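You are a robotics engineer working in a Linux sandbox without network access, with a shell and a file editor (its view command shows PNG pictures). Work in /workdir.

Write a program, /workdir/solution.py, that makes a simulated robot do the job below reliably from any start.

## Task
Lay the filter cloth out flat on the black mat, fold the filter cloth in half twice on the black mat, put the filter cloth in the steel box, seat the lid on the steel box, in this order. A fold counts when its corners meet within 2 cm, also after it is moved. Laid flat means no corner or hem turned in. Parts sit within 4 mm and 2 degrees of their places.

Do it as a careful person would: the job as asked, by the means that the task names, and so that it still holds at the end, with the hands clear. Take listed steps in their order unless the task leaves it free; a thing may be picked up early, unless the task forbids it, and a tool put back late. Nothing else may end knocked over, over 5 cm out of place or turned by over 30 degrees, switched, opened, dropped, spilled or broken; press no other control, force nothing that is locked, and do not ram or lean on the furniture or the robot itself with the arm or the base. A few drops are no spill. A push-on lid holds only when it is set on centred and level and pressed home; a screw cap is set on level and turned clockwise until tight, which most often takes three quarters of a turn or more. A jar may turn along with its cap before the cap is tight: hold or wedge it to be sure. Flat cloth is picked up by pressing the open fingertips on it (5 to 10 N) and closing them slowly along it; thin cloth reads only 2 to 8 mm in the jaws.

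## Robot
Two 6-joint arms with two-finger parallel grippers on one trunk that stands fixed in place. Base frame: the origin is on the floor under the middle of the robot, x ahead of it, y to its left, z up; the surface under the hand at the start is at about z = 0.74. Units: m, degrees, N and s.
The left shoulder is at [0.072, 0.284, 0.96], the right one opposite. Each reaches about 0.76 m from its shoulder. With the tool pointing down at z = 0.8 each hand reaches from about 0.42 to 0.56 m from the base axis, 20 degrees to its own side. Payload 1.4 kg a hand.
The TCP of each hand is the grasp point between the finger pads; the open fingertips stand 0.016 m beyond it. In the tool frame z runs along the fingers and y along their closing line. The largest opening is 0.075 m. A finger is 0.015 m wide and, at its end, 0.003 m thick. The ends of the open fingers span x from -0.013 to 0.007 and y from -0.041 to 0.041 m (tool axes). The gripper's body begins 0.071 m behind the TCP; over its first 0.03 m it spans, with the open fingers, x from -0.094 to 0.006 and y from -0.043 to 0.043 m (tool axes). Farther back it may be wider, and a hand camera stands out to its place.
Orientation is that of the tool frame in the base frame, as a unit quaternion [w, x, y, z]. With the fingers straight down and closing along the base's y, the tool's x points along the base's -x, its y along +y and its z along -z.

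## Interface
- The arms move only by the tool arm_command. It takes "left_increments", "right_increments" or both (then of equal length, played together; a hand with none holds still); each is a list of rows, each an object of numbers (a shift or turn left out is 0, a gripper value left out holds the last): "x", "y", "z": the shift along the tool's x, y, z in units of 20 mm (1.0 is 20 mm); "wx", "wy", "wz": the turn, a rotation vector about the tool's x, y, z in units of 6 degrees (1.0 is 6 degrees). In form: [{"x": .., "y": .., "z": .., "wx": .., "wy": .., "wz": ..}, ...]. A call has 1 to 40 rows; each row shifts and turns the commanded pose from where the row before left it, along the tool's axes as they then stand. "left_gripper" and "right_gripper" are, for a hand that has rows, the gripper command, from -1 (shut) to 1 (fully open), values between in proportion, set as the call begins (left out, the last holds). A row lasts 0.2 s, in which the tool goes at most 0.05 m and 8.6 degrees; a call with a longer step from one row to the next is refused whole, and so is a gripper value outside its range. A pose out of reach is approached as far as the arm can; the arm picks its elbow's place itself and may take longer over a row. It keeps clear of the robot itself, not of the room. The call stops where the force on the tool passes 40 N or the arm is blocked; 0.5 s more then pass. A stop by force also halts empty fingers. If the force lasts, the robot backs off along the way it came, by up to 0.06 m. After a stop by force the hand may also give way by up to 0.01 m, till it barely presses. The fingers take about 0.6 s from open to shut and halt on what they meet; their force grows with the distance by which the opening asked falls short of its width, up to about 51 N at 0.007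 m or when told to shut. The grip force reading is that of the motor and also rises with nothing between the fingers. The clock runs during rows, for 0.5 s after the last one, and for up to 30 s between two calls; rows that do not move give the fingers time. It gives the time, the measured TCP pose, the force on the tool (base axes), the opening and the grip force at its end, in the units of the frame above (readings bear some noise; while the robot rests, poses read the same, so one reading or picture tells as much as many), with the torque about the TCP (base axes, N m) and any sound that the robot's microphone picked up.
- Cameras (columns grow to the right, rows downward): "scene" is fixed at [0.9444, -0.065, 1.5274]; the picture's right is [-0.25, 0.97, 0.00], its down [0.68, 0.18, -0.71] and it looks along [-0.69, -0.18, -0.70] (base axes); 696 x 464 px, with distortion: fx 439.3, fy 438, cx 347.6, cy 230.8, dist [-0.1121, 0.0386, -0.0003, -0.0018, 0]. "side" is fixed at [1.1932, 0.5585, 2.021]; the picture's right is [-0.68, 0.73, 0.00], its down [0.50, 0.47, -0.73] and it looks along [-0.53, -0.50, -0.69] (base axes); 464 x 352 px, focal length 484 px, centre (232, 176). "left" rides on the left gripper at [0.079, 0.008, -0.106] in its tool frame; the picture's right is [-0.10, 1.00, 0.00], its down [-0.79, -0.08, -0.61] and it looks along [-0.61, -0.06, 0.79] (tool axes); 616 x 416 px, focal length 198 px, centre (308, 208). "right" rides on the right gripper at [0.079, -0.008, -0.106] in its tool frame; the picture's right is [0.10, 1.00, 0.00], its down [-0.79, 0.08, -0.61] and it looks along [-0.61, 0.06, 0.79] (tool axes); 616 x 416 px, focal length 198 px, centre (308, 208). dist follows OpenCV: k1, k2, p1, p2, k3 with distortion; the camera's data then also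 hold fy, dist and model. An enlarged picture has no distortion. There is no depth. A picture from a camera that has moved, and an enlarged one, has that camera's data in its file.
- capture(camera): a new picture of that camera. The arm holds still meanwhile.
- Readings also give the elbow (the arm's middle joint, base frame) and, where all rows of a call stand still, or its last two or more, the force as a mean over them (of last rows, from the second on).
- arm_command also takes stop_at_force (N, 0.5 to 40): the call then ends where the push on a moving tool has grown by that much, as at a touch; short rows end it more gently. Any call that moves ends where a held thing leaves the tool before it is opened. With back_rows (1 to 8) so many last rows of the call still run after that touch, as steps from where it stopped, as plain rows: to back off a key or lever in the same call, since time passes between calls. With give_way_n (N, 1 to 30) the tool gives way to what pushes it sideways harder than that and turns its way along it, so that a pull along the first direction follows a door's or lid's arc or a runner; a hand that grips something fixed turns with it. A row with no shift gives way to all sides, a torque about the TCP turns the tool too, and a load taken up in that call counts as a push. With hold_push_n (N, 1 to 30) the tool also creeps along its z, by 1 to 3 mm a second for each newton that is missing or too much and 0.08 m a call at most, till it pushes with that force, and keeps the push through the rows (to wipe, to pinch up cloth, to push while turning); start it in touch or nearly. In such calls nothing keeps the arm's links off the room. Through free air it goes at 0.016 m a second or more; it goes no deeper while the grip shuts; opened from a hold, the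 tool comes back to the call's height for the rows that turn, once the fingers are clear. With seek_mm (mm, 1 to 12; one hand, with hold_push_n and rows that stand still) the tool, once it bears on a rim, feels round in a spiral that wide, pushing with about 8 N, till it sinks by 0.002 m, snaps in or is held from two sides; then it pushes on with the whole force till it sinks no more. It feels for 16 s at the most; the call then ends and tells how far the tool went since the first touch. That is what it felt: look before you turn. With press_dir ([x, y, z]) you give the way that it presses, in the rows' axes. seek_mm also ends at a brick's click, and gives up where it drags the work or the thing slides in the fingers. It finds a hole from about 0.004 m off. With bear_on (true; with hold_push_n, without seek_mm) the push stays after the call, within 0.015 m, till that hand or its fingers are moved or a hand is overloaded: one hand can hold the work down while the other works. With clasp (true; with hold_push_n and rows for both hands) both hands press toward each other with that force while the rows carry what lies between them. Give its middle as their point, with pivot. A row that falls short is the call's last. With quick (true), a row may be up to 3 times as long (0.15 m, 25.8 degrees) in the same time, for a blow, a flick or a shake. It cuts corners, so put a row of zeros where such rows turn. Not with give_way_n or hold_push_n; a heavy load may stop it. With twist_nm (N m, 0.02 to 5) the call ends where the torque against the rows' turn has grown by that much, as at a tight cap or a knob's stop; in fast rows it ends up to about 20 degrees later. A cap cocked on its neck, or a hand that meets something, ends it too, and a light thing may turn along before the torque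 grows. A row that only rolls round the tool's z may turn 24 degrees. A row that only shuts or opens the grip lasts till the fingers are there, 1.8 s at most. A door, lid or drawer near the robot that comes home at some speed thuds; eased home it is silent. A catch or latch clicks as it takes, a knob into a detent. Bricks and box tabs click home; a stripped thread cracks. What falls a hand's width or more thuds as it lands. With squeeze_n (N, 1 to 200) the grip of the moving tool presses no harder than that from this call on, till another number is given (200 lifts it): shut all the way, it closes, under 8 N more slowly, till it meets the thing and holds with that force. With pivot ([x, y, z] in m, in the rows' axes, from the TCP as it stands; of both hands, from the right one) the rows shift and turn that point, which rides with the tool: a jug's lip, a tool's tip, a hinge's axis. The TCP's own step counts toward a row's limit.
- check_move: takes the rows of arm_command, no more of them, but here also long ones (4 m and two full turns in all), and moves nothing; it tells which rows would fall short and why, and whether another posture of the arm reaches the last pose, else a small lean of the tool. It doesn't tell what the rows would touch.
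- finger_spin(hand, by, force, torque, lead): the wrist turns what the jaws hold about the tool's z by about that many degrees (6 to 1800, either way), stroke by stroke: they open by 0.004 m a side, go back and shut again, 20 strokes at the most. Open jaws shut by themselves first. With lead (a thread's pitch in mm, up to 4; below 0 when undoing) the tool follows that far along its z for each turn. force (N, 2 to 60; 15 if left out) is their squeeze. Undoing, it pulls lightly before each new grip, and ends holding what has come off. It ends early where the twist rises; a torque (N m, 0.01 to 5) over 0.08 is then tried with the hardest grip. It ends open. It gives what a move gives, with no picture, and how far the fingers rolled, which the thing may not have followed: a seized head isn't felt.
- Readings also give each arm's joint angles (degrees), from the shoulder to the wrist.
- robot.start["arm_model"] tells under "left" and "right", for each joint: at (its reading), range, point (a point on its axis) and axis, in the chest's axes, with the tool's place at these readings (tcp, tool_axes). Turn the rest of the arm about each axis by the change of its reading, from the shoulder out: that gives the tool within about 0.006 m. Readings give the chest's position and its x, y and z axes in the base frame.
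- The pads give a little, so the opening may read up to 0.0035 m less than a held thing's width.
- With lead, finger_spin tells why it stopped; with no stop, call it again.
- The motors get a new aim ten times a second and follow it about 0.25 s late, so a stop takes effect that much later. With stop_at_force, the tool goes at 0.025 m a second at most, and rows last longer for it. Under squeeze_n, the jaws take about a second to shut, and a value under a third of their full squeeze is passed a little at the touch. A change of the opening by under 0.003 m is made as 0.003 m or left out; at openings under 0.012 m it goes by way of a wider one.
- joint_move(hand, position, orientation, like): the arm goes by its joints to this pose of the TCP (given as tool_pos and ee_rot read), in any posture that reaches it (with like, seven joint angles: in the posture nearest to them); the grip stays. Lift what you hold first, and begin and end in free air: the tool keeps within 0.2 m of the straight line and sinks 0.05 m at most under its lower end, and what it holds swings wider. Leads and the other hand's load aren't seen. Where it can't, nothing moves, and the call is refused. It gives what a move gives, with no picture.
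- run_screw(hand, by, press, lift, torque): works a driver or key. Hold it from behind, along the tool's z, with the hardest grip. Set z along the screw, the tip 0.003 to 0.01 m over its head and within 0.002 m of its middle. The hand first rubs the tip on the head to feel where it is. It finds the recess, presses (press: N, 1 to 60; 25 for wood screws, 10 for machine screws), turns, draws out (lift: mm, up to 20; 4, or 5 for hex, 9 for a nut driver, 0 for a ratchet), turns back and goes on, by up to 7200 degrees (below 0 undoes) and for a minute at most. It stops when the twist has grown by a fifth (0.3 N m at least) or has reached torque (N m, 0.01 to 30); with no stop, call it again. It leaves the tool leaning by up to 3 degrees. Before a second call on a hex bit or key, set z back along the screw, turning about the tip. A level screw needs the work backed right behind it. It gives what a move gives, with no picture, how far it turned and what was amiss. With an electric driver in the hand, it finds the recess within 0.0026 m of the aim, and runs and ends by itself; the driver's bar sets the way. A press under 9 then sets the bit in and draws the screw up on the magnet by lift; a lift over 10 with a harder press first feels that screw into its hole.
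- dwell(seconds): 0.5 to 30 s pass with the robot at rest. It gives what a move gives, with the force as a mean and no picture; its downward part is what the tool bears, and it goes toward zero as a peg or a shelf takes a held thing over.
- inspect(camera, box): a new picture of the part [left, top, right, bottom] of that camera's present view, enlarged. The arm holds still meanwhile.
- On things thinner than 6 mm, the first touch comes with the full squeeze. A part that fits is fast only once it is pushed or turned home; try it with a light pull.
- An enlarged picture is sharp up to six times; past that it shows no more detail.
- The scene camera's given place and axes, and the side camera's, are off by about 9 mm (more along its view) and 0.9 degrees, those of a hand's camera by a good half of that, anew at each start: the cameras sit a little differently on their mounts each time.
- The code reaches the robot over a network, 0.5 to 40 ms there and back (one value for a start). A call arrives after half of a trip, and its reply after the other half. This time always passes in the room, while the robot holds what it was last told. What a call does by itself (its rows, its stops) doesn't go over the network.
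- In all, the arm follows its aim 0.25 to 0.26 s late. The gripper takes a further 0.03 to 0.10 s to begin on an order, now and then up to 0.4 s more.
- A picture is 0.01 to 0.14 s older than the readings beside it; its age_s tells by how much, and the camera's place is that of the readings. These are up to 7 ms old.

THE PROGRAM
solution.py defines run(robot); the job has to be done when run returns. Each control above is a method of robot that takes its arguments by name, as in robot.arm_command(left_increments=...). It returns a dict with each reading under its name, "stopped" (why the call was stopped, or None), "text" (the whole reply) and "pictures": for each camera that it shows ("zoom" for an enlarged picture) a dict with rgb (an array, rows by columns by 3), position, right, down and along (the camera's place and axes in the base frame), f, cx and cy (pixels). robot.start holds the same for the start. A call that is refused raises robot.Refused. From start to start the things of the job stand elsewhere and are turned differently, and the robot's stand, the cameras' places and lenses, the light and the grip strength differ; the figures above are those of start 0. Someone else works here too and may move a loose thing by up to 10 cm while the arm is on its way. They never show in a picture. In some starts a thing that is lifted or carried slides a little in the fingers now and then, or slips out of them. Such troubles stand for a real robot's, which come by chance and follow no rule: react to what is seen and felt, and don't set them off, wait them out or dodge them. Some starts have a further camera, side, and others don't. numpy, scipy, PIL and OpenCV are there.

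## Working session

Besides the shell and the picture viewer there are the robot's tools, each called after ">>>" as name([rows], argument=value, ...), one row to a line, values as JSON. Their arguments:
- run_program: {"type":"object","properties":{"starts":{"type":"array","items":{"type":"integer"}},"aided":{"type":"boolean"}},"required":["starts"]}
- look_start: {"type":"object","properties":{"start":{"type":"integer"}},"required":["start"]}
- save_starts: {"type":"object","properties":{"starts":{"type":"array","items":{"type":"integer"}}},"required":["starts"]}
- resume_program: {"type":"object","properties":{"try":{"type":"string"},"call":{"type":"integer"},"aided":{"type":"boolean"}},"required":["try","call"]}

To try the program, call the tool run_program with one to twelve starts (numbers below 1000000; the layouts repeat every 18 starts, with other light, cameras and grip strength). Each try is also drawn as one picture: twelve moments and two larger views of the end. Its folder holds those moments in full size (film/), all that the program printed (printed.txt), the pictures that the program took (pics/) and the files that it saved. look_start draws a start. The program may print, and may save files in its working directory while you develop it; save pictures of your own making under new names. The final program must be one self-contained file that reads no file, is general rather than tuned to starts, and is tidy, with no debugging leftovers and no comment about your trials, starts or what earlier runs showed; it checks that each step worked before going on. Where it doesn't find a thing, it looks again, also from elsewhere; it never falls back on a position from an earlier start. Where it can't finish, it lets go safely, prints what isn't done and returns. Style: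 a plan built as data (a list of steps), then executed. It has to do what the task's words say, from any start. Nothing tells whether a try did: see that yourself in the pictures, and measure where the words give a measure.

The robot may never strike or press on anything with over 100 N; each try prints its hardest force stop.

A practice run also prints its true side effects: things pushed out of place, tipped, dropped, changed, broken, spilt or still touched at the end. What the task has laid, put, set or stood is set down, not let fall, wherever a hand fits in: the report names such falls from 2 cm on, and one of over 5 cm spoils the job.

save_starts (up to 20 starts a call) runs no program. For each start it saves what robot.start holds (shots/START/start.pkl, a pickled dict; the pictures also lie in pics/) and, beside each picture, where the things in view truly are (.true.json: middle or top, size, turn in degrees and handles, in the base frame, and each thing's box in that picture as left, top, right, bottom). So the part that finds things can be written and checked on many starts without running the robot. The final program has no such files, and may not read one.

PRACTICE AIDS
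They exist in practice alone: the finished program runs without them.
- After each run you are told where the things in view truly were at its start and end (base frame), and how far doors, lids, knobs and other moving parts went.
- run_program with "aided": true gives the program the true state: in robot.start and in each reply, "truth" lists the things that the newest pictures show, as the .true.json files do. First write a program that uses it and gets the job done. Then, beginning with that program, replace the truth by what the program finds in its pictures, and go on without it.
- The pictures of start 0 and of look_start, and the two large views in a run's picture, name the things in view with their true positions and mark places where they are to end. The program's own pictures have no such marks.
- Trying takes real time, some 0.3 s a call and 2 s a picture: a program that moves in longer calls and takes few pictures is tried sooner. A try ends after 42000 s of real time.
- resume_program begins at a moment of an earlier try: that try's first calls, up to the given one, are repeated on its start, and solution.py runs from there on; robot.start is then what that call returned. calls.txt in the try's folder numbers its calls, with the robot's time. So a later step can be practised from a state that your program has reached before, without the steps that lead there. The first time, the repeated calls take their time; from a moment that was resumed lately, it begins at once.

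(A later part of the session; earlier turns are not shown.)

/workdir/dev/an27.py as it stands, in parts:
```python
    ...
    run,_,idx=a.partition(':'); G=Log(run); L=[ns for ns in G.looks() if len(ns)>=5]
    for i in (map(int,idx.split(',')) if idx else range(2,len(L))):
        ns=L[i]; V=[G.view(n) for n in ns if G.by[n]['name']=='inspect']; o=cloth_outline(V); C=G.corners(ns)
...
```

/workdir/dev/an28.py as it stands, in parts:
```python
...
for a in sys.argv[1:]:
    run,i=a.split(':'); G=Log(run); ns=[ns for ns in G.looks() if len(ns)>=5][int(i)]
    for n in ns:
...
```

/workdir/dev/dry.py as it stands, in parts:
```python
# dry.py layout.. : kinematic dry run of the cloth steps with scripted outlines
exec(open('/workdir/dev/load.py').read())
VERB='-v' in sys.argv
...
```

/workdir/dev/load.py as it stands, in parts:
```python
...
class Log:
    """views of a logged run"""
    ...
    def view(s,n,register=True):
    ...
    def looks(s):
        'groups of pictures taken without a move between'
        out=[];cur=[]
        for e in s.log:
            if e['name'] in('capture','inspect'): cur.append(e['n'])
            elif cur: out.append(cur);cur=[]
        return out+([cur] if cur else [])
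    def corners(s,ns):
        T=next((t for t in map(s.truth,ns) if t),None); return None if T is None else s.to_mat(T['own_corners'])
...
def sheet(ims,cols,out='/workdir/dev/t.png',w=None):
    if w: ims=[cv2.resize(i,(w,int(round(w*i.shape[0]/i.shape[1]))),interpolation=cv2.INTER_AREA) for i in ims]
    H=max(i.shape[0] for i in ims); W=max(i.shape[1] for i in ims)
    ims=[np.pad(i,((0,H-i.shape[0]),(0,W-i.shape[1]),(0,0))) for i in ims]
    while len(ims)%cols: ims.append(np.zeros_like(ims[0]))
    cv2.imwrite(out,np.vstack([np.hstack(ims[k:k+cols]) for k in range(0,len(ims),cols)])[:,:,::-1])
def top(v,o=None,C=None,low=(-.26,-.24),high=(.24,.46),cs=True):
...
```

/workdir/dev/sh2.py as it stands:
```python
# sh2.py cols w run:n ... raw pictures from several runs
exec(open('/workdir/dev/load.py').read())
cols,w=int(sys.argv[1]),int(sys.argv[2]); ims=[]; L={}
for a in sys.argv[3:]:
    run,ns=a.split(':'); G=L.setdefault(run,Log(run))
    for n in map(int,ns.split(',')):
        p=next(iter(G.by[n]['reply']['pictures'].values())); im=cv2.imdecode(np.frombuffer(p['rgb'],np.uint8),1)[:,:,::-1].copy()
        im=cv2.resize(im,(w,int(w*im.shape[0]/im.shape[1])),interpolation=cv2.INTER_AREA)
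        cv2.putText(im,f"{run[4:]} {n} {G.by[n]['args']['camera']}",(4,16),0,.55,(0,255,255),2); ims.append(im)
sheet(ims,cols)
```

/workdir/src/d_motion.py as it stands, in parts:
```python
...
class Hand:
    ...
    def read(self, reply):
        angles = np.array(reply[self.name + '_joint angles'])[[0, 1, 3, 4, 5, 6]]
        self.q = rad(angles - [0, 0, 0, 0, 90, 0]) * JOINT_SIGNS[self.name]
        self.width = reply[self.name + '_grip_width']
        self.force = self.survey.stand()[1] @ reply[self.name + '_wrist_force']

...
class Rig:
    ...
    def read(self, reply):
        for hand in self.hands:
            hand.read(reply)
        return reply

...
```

View /workdir/dev/t1.png

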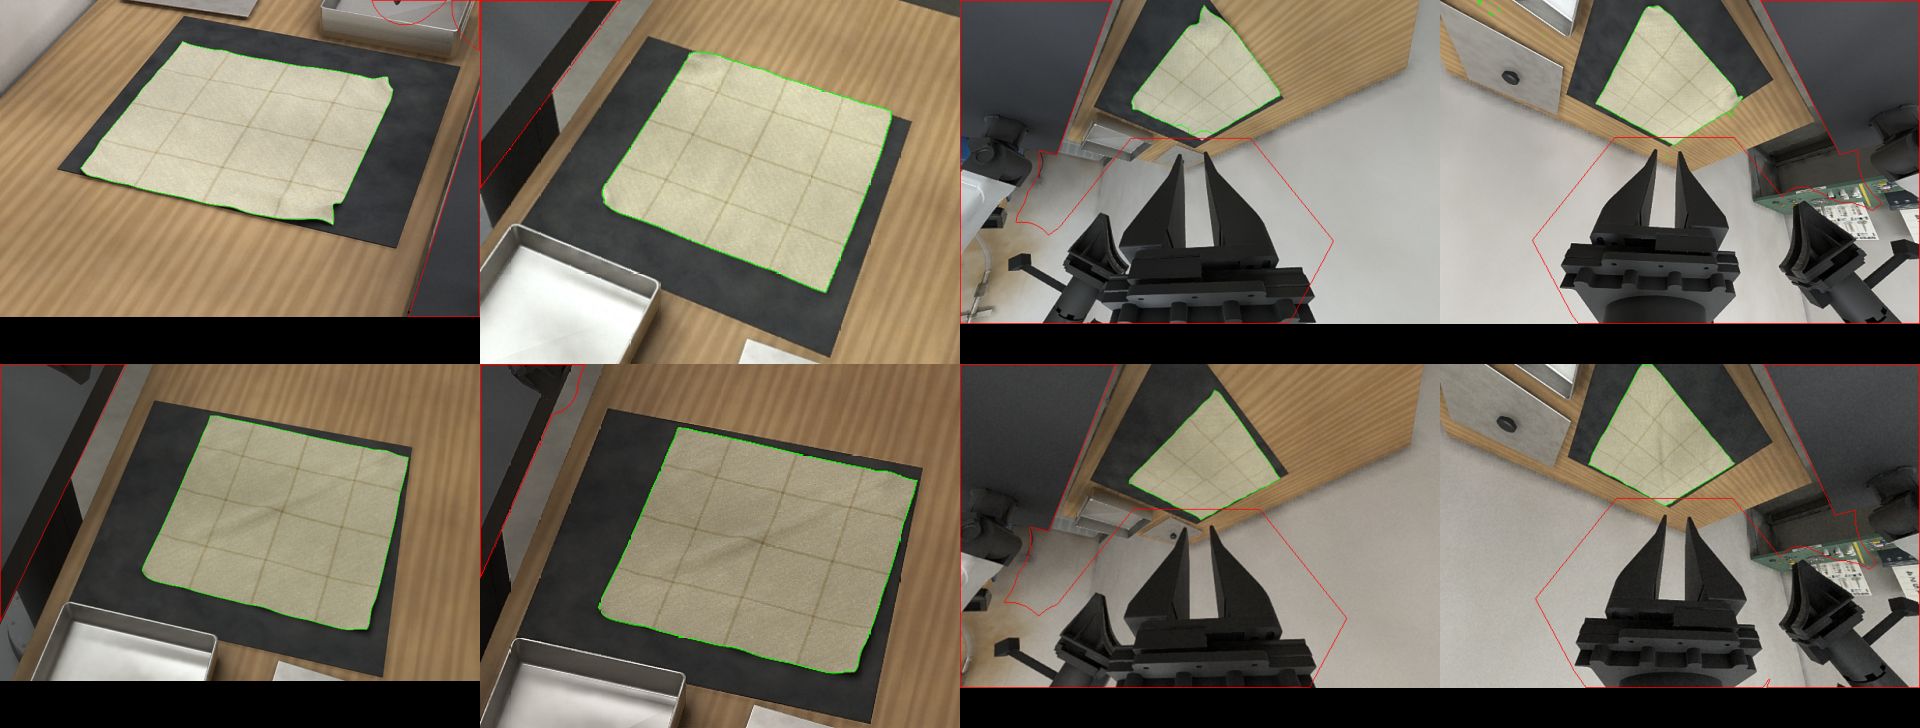

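View /workdir/dev/t2.png

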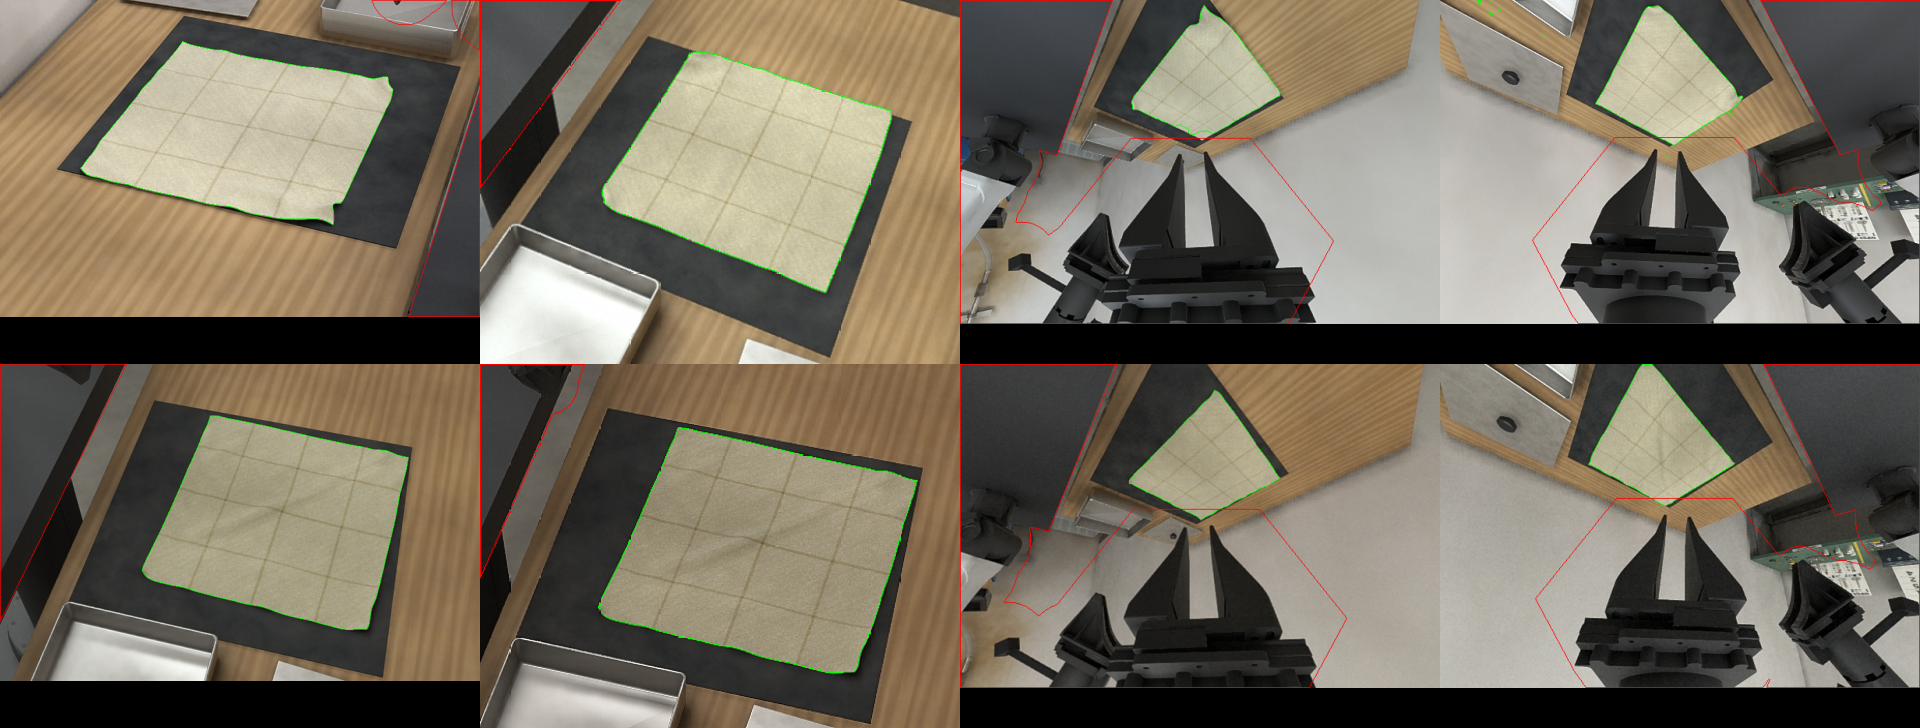

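```bash
cd /workdir; cat > dev/an20.py <<'E'
# an20.py camidx cols width run... : one camera of every look_round
exec(open('/workdir/dev/load.py').read())
k,cols,w=map(int,sys.argv[1:4]); ims=[]
for run in sys.argv[4:]:
    G=Log(run); L=G.rounds()
    for ns in L[1:][-cols:]:
        v=G.view(ns[k]); im=top(v,None,G.corners(ns),low=(-.25,-.3),high=(.22,.27)); cv2.putText(im,f'{run[4:]} {ns[k]}',(4,26),0,1,(0,255,255),2); ims.append(im)
    while len(ims)%cols: ims.append(np.zeros_like(ims[0]))
sheet(ims,cols,w=w)
E
python3 - <<'E'
s=open('/workdir/dev/load.py').read()
s=s.replace("    def corners(s,ns):","    def rounds(s):\n        return [ns for ns in s.looks() if s.by[ns[0]]['name']=='inspect' and s.by[ns[-1]]['name']=='capture' and len(ns)>=3]\n    def corners(s,ns):")
open('/workdir/dev/load.py','w').write(s)
for f in ('an27','an28'):
    s=open(f'/workdir/dev/{f}.py').read(); s=s.replace("[ns for ns in G.looks() if len(ns)>=5]","G.rounds()").replace('range(2,len(L))','range(len(L))'); open(f'/workdir/dev/{f}.py','w').write(s)
E
python3 dev/an20.py 0 7 260 012_start1 012_start2 012_start4 012_start5 012_start7 012_start8; cp dev/t.png dev/t1.png; python3 dev/an20.py 0 7 260 012_start9 012_start10 012_start12 012_start13 012_start14 012_start17; cp dev/t.png dev/t2.png
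```

```text
(no output)
```

View /workdir/dev/t1.png

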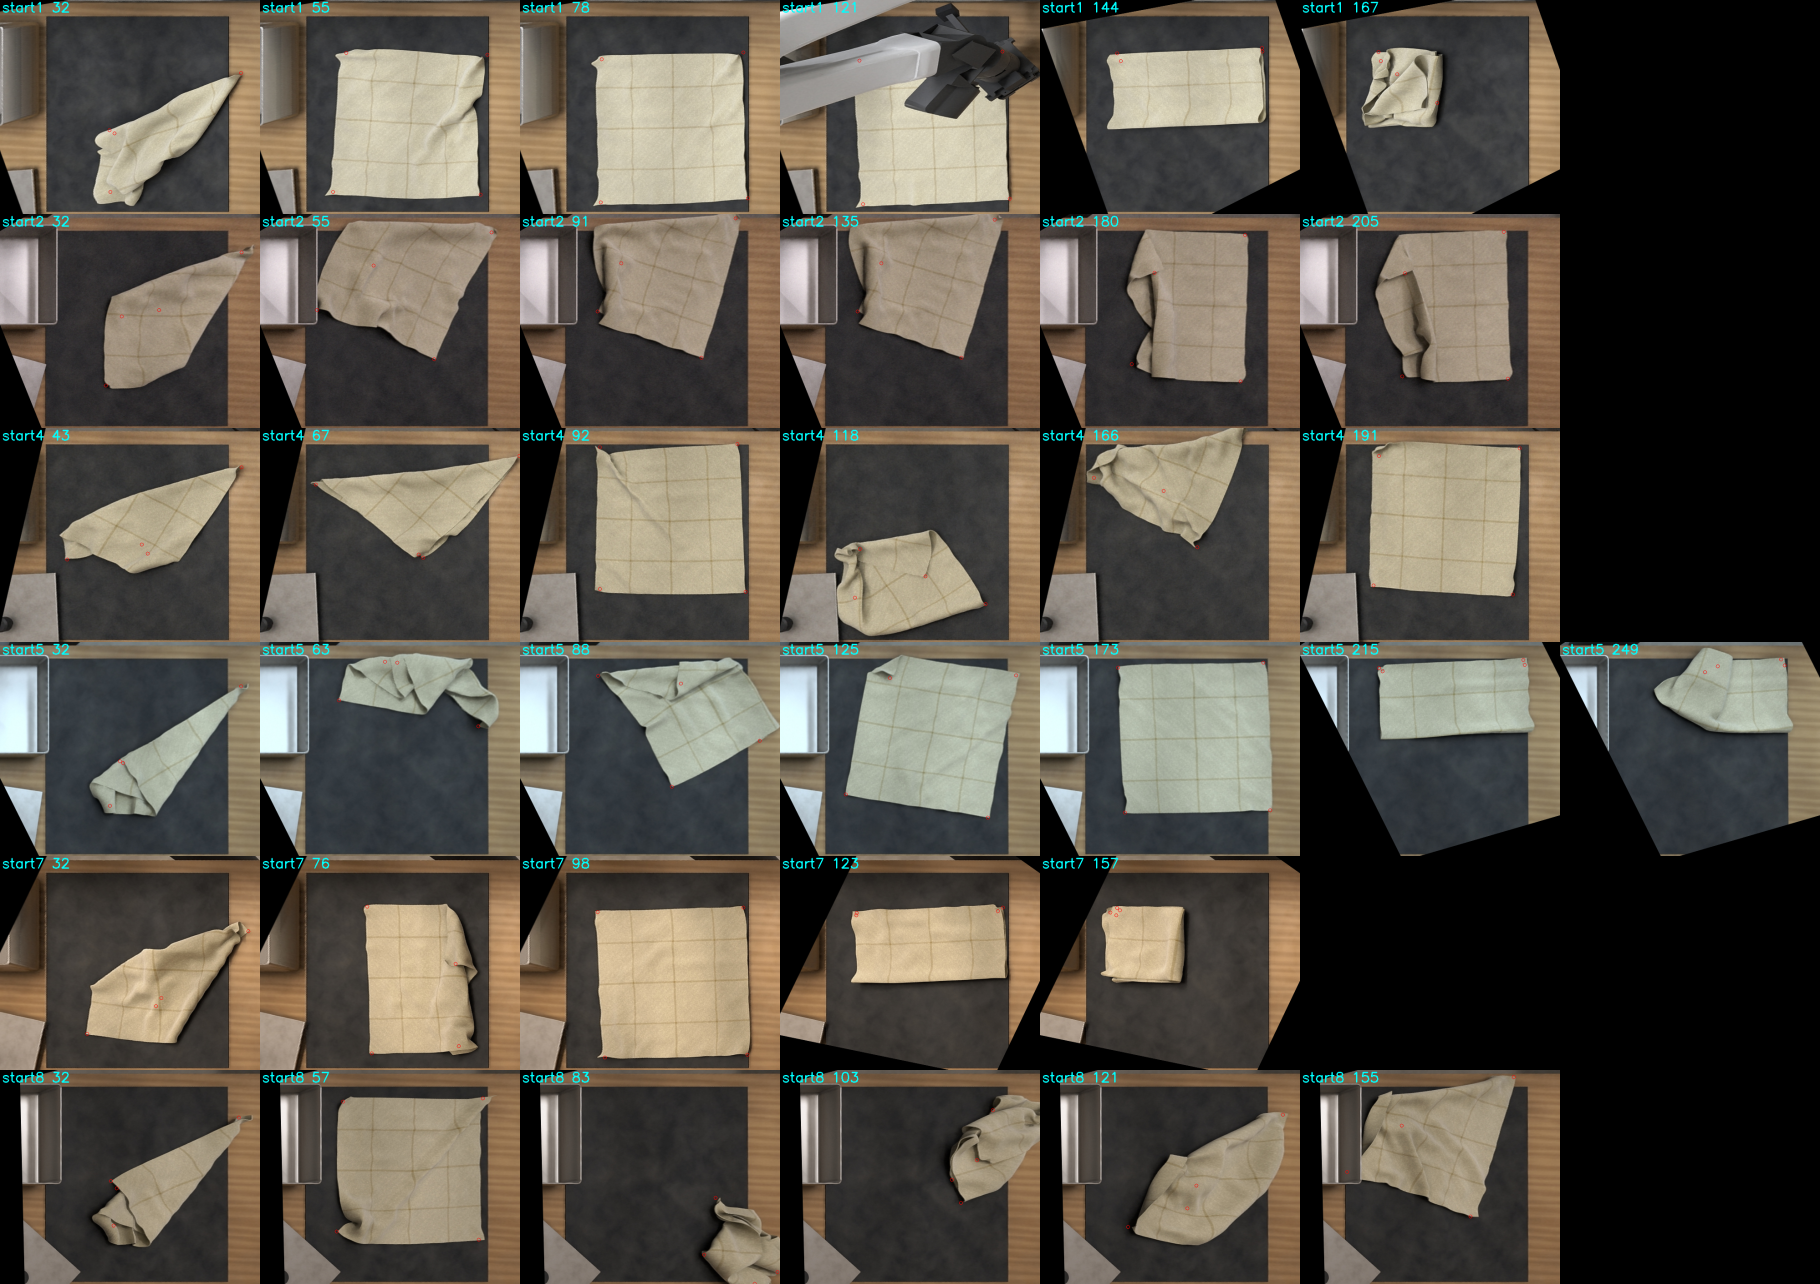

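View /workdir/dev/t2.png

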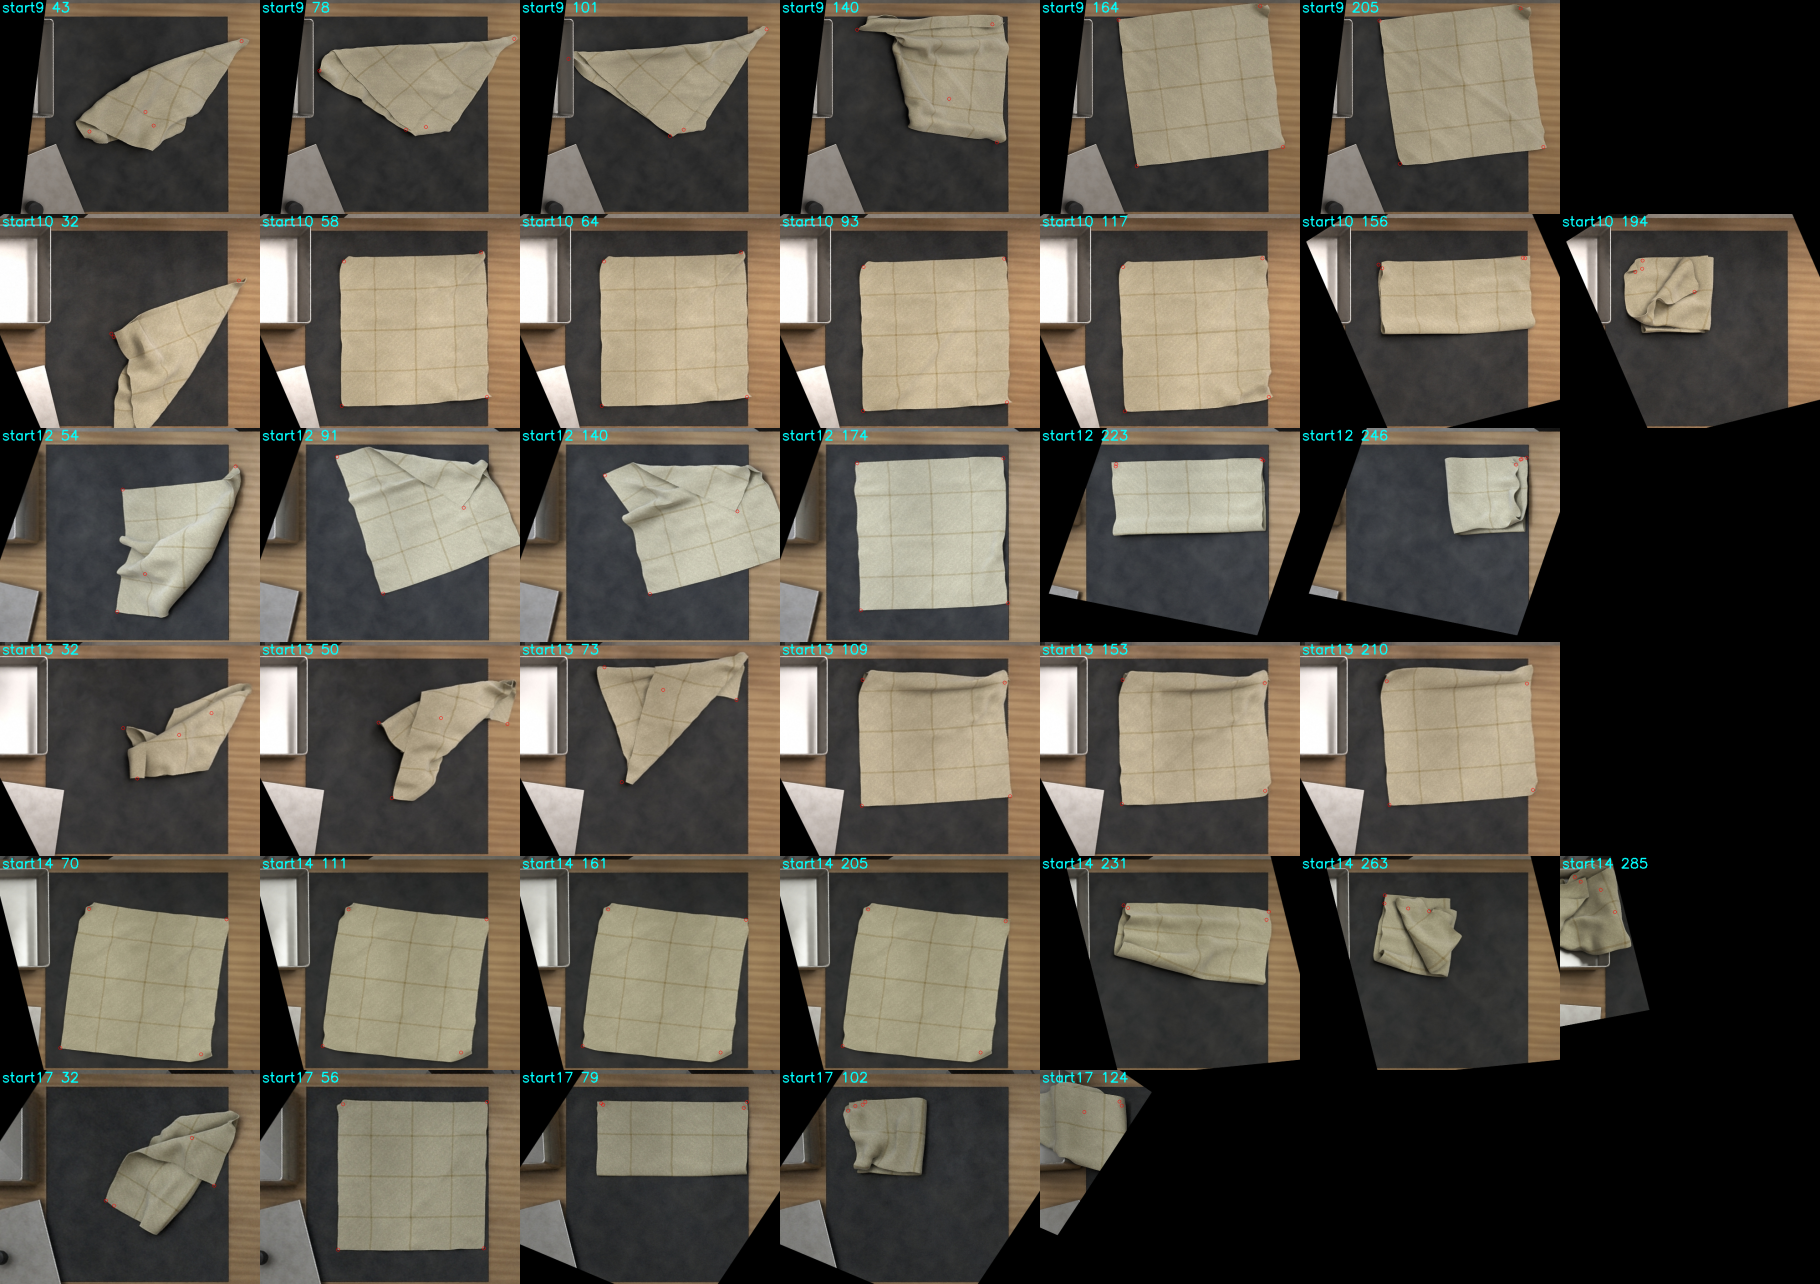

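```bash
cd /workdir; for n in 1 5 7 10 12 17; do echo "--- $n"; awk '/fold plan/{c++} c>=2' runs/012_start$n/notes.txt | awk '/box plan/{exit} {print}' | grep -v ' miss\|anchor' | cut -c1-260; done
```

```text
--- 1
[147 201s] fold plan 6.200 6.749
[154 226s] press l [ 17. 196.] in -134 face -44 tilt 10 z-2 off 1,-1 F12 | press r [-146.  189.] in -26 face 64 tilt 36 z3 off -1,1 F16 |
[157 231s]    held l w25 z6 pinch 25 tool [[80, -82, -8], [81, -83, -11]] r w25 z10 pinch 27 tool [[1, 2, 2], [3, 0, 4]]
[160 237s]    mid l w25 z123 pinch 25 tool [[108, 27, 35], [-12, 124, 22]] r w25 z127 pinch 27 tool [[2, 3, 4], [149, 53, -5]]
[161 245s] folded [-10, 0, -6] [13, 13, 4] goals [24, -130] [-132, -131] [39, 49]
[163 245s]    down l w25 z8 pinch 25 tool [[70, 67, 2], [-23, 81, -78]] r w25 z18 pinch 27 tool [[-2, 0, 5], [-9, -32, 6]]
[170 257s] == area 0.0219 open 0.230 top 0.774 [[-137, -129, 4], [-117, -124, 1], [-25, 0, 26], [-88, -88, 13]]
--- 5
[218 294s] fold plan 7.065 6.536
[225 316s] press l [-197. -140.] in 37 face -53 tilt 36 z2 off -2,4 F13 | press r [ -37. -123.] in 138 face 48 tilt 10 z-4 off 1,-0 F10 |
[228 321s]    held l w27 z10 pinch 27 tool [[-3, 5, -6], [4, 4, -11]] r w32 z5 pinch 31 tool [[78, 76, -20], [77, 85, -19]]
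[231 328s]    mid l w27 z124 pinch 27 tool [[-3, 0, -5], [4, 0, -9]] r w29 z130 pinch 31 tool [[122, -29, 29], [126, -25, 36]]
[232 331s] !! left hand out of reach, approached as far as the arm can: row 12 (row 12: the arm would meet the robot's body; short by 0.003 m an
[234 332s] !! left hand out of reach, approached as far as the arm can: row 1 (row 1: the arm would meet the robot's body; short by 0.001 m and 
[236 334s] !! left hand out of reach, approached as far as the arm can: row 1 (row 1: the arm would meet the robot's body; short by 0.001 m and 
[238 336s] !! left hand out of reach, approached as far as the arm can: row 1 (row 1: the arm would meet the robot's body; short by 0.001 m and 
[240 338s] !! left hand out of reach, approached as far as the arm can: row 5 (row 5: the arm would meet the other arm; short by 0.005 m and 3.0
[246 348s] !! left hand out of reach, approached as far as the arm can: row 3 (row 3: the arm would meet the robot's body; short by 0.014 m and 
[252 352s] == area 0.0377 open 0.390 top 0.770 [[-198, 45, 7], [-200, 192, 1], [-213, 184, 8], [-185, 17, 2]]
--- 7
[126 182s] fold plan 6.395 7.224
[133 208s] press l [ 23. 198.] in -136 face -46 tilt 10 z-0 off 3,1 F11 | press r [-139.  194.] in -43 face 47 tilt 36 z2 off -0,1 F14 |
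[136 213s]    held l w27 z5 pinch 29 tool [[75, -85, -14], [74, -93, -24]] r w23 z14 pinch 28 tool [[8, 0, -4], [6, 0, -16]]
[144 222s] press r [-135.  201.] in -43 face 47 tilt 36 z1 off -1,-1 F13 |
[147 226s]    held r w25 z9 pinch 27 tool [[8, -1, -11], [7, -2, -22]]
[150 232s]    mid l w25 z100 pinch 29 tool [[114, 26, 48], [124, 23, 49]] r w25 z101 pinch 27 tool [[6, -1, -15], [4, -1, -26]]
[151 235s] folded [-7, -5, 7] [11, 3, 5] goals [26, -128] [-130, -132] [23, 53]
[153 235s]    down l w25 z21 pinch 29 tool [[98, 69, 20], [107, 65, 14]] r w25 z19 pinch 27 tool [[7, 3, -15], [4, 3, -26]]
[160 242s] == area 0.0257 open 0.280 top 0.762 [[-132, -126, 2], [-127, -147, 1], [-137, -132, 7], [-121, -134, 3]]
--- 10
[159 221s] fold plan 5.880 6.930
[166 243s] press l [  3. 203.] in -127 face -37 tilt 10 z0 off 1,-1 F12 | press r [-148.  204.] in -40 face 50 tilt 36 z3 off 0,-3 F12 |
[169 247s]    held l w30 z8 pinch 29 tool [[85, -71, -21], [94, -74, -5]] r w22 z10 pinch 25 tool [[5, -2, -13], [18, 5, -3]]
[177 256s] press r [-136.  209.] in -40 face 50 tilt 36 z1 off 1,0 F12 |
[180 260s]    held r w25 z14 pinch 29 tool [[22, -1, -14], [31, 31, -9]]
[183 266s]    mid l w29 z104 pinch 29 tool [[87, 32, 57], [-18, 107, 62]] r w25 z106 pinch 29 tool [[15, -4, -13], [84, 45, 85]]
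[184 270s] folded [-5, -5, 5] [17, -1, 7] goals [11, -123] [-144, -132] [19, 55]
[186 270s]    down l w29 z19 pinch 29 tool [[84, 74, 25], [82, 75, 43]] r w25 z21 pinch 29 tool [[15, 2, -13], [30, -6, -6]]
[188 272s] !! right hand out of reach, approached as far as the arm can: row 2 (row 2: the arm would meet the robot's body; short by 0.005 m and
[190 274s] !! right hand out of reach, approached as far as the arm can: row 1 (row 1: the arm would meet the robot's body; short by 0.011 m and
[197 280s] == area 0.0266 open 0.280 top 0.779 [[-149, -120, 7], [-131, -121, 1], [-80, -6, 11], [-124, -136, 10]]
--- 12
[226 310s] fold plan 7.061 6.918
[233 331s] press l [-168. -142.] in 48 face -42 tilt 36 z-0 off -0,3 F12 | press r [  -8. -120.] in 136 face 46 tilt 10 z-2 off -1,2 F11 |
[236 336s]    held l w26 z8 pinch 28 tool [[2, 0, 1], [11, 2, -20]] r w26 z5 pinch 27 tool [[89, 73, -13], [86, 93, -23]]
[239 341s]    mid l w26 z69 pinch 28 tool [[0, 2, 0], [9, 3, -20]] r w26 z67 pinch 27 tool [[96, -55, 25], [114, -50, 36]]
[240 346s] folded [9, 3, -1] [-7, -4, -6] goals [-183, 188] [-26, 193] [68, 33]
[242 346s]    down l w26 z13 pinch 28 tool [[-2, -4, 2], [8, -3, -18]] r w26 z8 pinch 27 tool [[83, -63, 7], [103, -60, 16]]
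[249 354s] == area 0.0246 open 0.260 top 0.767 [[-183, 185, 1], [-182, 183, 3], [-186, 196, 2], [-171, 173, 12]]
--- 17
[82 120s] fold plan 6.205 6.301
[89 143s] press l [-19. 196.] in -135 face -45 tilt 10 z-3 off 0,-3 F9 | press r [-181.  199.] in -42 face 48 tilt 36 z3 off -1,-1 F12 |
[92 148s]    held l w25 z5 pinch 26 tool [[72, -79, -23], [75, -81, -4]] r w25 z9 pinch 28 tool [[8, 1, 3], [-6, 0, -10]]
[95 153s]    mid l w25 z69 pinch 26 tool [[90, 44, 42], [104, 43, 30]] r w25 z66 pinch 28 tool [[2, -3, -1], [-11, -2, -14]]
[96 156s] folded [-7, 0, -10] [14, -2, 3] goals [-20, -127] [-179, -126] [22, 55]
[98 156s]    down l w25 z4 pinch 26 tool [[91, 56, -6], [83, 67, 7]] r w25 z17 pinch 28 tool [[3, 2, -2], [-11, 1, -15]]
[105 164s] == area 0.0238 open 0.250 top 0.772 [[-172, -136, 20], [-175, -120, 1], [-181, -114, 12], [-162, -152, 7]]
```

```bash
cd /workdir; python3 dev/sh2.py 4 480 012_start1:159,160,162,163 012_start10:182,183,185,186 012_start17:94,95,97,98 012_start7:149,150,152,153
```

```text
(no output)
```

View /workdir/dev/t.png

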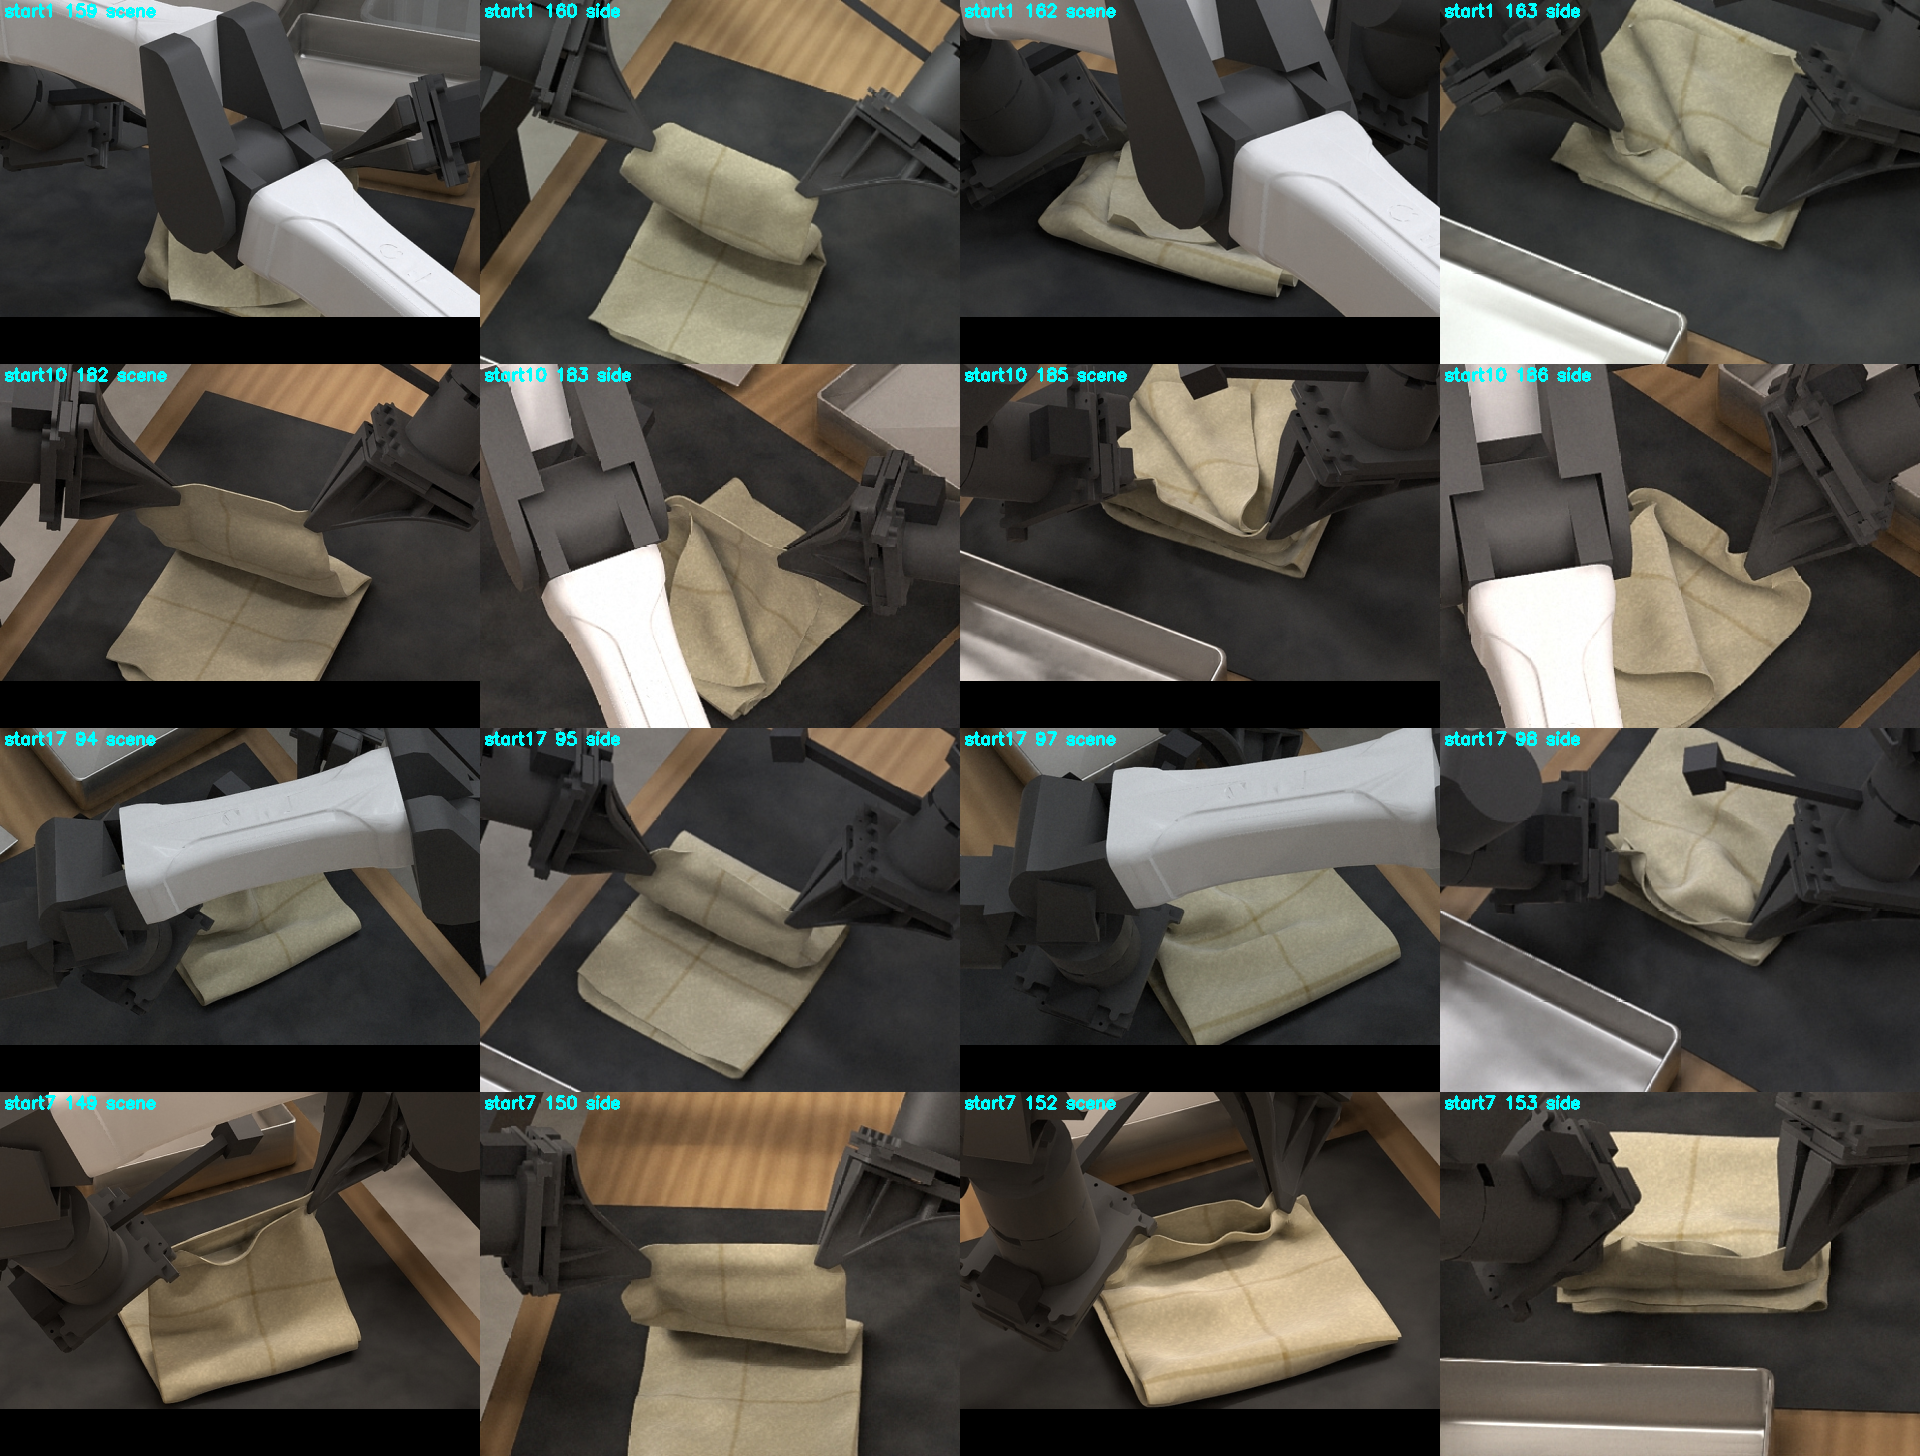

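```bash
cd /workdir; cat > dev/an30.py <<'E'
# time budget of a run
exec(open('/workdir/dev/load.py').read())
for run in sys.argv[1:]:
    G=Log(run); t=0; tot={}; big=[]
    for e in G.log:
        T=e['reply']['time_s']; dt=T-t; t=T; a=e['args']
        if e['name']=='arm_command':
            n=len(a.get('left_increments') or a.get('right_increments')); own=.2*n+.5
            tot['rows']=tot.get('rows',0)+.2*n; tot['tail']=tot.get('tail',0)+.5; tot['gap']=tot.get('gap',0)+dt-own
            if dt-own>1.5: big.append((e['n'],round(dt-own,1)))
        else:
            tot[e['name']]=tot.get(e['name'],0)+dt
            if dt>1.5: big.append((e['n'],e['name'],round(dt,1)))
    print(run,t,{k:round(v) for k,v in tot.items()},big)
E
python3 dev/an30.py 012_start17 012_start7 012_start12; sed -n 80,105p runs/012_start17/calls.txt | cut -c1-120; for n in 1 5 7 10 12 17; do echo "--- $n"; awk '/box plan/{c++} c>=1' runs/012_start$n/notes.txt | grep 'held\|hanging\|laid in\|==' | cut -c1-200; done; grep -h -i "force" runs/012_start{1,5}/notes.txt | cut -c1-200
```

```text
80 120.5 s inspect
81 120.5 s capture
82 120.6 s capture
83 137.3 s arm_command
84 137.3 s capture
85 137.6 s capture
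86 139.3 s arm_command
87 140.4 s arm_command
88 141.6 s arm_command
89 142.7 s arm_command
90 146.0 s arm_command
91 147.6 s arm_command
92 147.6 s capture
93 152.7 s arm_command
94 152.8 s inspect
95 152.8 s inspect
96 156.4 s arm_command
97 156.4 s inspect
98 156.5 s inspect
99 157.6 s arm_command
100 159.8 s arm_command
101 163.7 s arm_command
102 163.7 s inspect
103 163.8 s inspect
104 163.8 s capture
105 163.9 s capture
--- 1
[179 273s]    held r w34 z10 pinch 31 tool [[3, 0, -5], [-9, -2, 0], [-4, 22, 6], [9, 130, -3]]
[190 288s]    held r w36 z9 pinch 26 tool [[-3, -1, 0], [4, -1, -7], [9, 23, 6], [13, 124, -5]]
[201 301s]    held r w36 z10 pinch 29 tool [[-1, -2, 0], [6, -1, -7], [11, 25, 8], [12, 119, -1]]
--- 5
[261 368s]    held r w21 z9 pinch 6 tool [[9, 46, 3], [-7, 66, 3], [-13, -80, 11], [-27, -108, 16]]
[272 382s]    held r w25 z10 pinch 6 tool [[16, 35, 1], [-1, 65, 4], [-9, -81, 12], [-23, -110, 16]]
[283 395s]    held r w27 z7 pinch 7 tool [[12, 29, 1], [-1, 66, 1], [-9, -80, 10], [-23, -109, 14]]
--- 7
[172 262s]    held r w23 z7 pinch 31 tool [[6, 0, -4], [13, -1, 5], [26, -3, 5], [13, 5, -24]]
[186 279s]    held r w27 z9 pinch 32 tool [[-4, -1, -3], [4, 0, 7], [17, -2, 7], [11, 0, -21]]
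[197 292s]    held r w25 z7 pinch 27 tool [[-8, -1, -2], [-2, 9, 6], [11, 8, 6], [10, 0, -22]]
--- 10
[206 295s]    held r w25 z11 pinch 18 tool [[9, -8, -27], [26, 24, 3], [42, 22, -7], [-21, 113, 20]]
[217 309s]    held r w23 z9 pinch 13 tool [[10, -7, -34], [20, 35, 4], [38, 33, -4], [-22, 103, 19]]
[228 322s]    held r w23 z10 pinch 13 tool [[33, -6, -39], [28, 44, 3], [46, 41, -5], [-8, 105, 16]]
--- 12
[258 369s]    held r w34 z10 pinch 32 tool [[5, -1, -10], [12, 0, -7], [13, 0, -12], [16, -3, -12]]
[269 383s]    held r w42 z7 pinch 33 tool [[4, 2, 0], [8, 1, -8], [9, 1, -14], [11, -1, -23]]
[280 397s]    held r w29 z9 pinch 33 tool [[8, 1, 0], [14, 1, -7], [15, 11, 2], [8, 1, -29]]
--- 17
[114 178s]    held r w67 z10 pinch 29 tool [[13, -13, -9], [43, 1, 10], [36, -8, -27], [49, 8, -2]]
[117 183s]    hanging r w67 z218 pinch 29 tool [[43, -15, -7], [-16, 19, 204], [6, 107, 214], [-1, 103, 224]]
[120 187s]    laid in r w69 z18 pinch 29 tool [[41, -7, 6], [-6, 171, 39], [12, 239, 68], [1, 243, 77]]
[127 195s] == area 0.0345 open 0.350 top 0.797 [[-195, -369, 5], [-173, -122, 1], [-182, -127, 11], [-159, -204, 19]]
[120 169s] !! stopped in row 3 (left hand): the force on the tool passed its limit at 40 N (the readings are from after the stop); the commanded
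[134 183s] !! stopped in row 5 (right hand): the force on the tool passed its limit at 40 N (the readings are from after the stop); the commandeTraceback (most recent call last):
  File "/workdir/dev/an30.py", line 6, in <module>
    T=e['reply']['time_s']; dt=T-t; t=T; a=e['args']
      ~~~~~~~~~~^^^^^^^^^^
KeyError: 'time_s'
```

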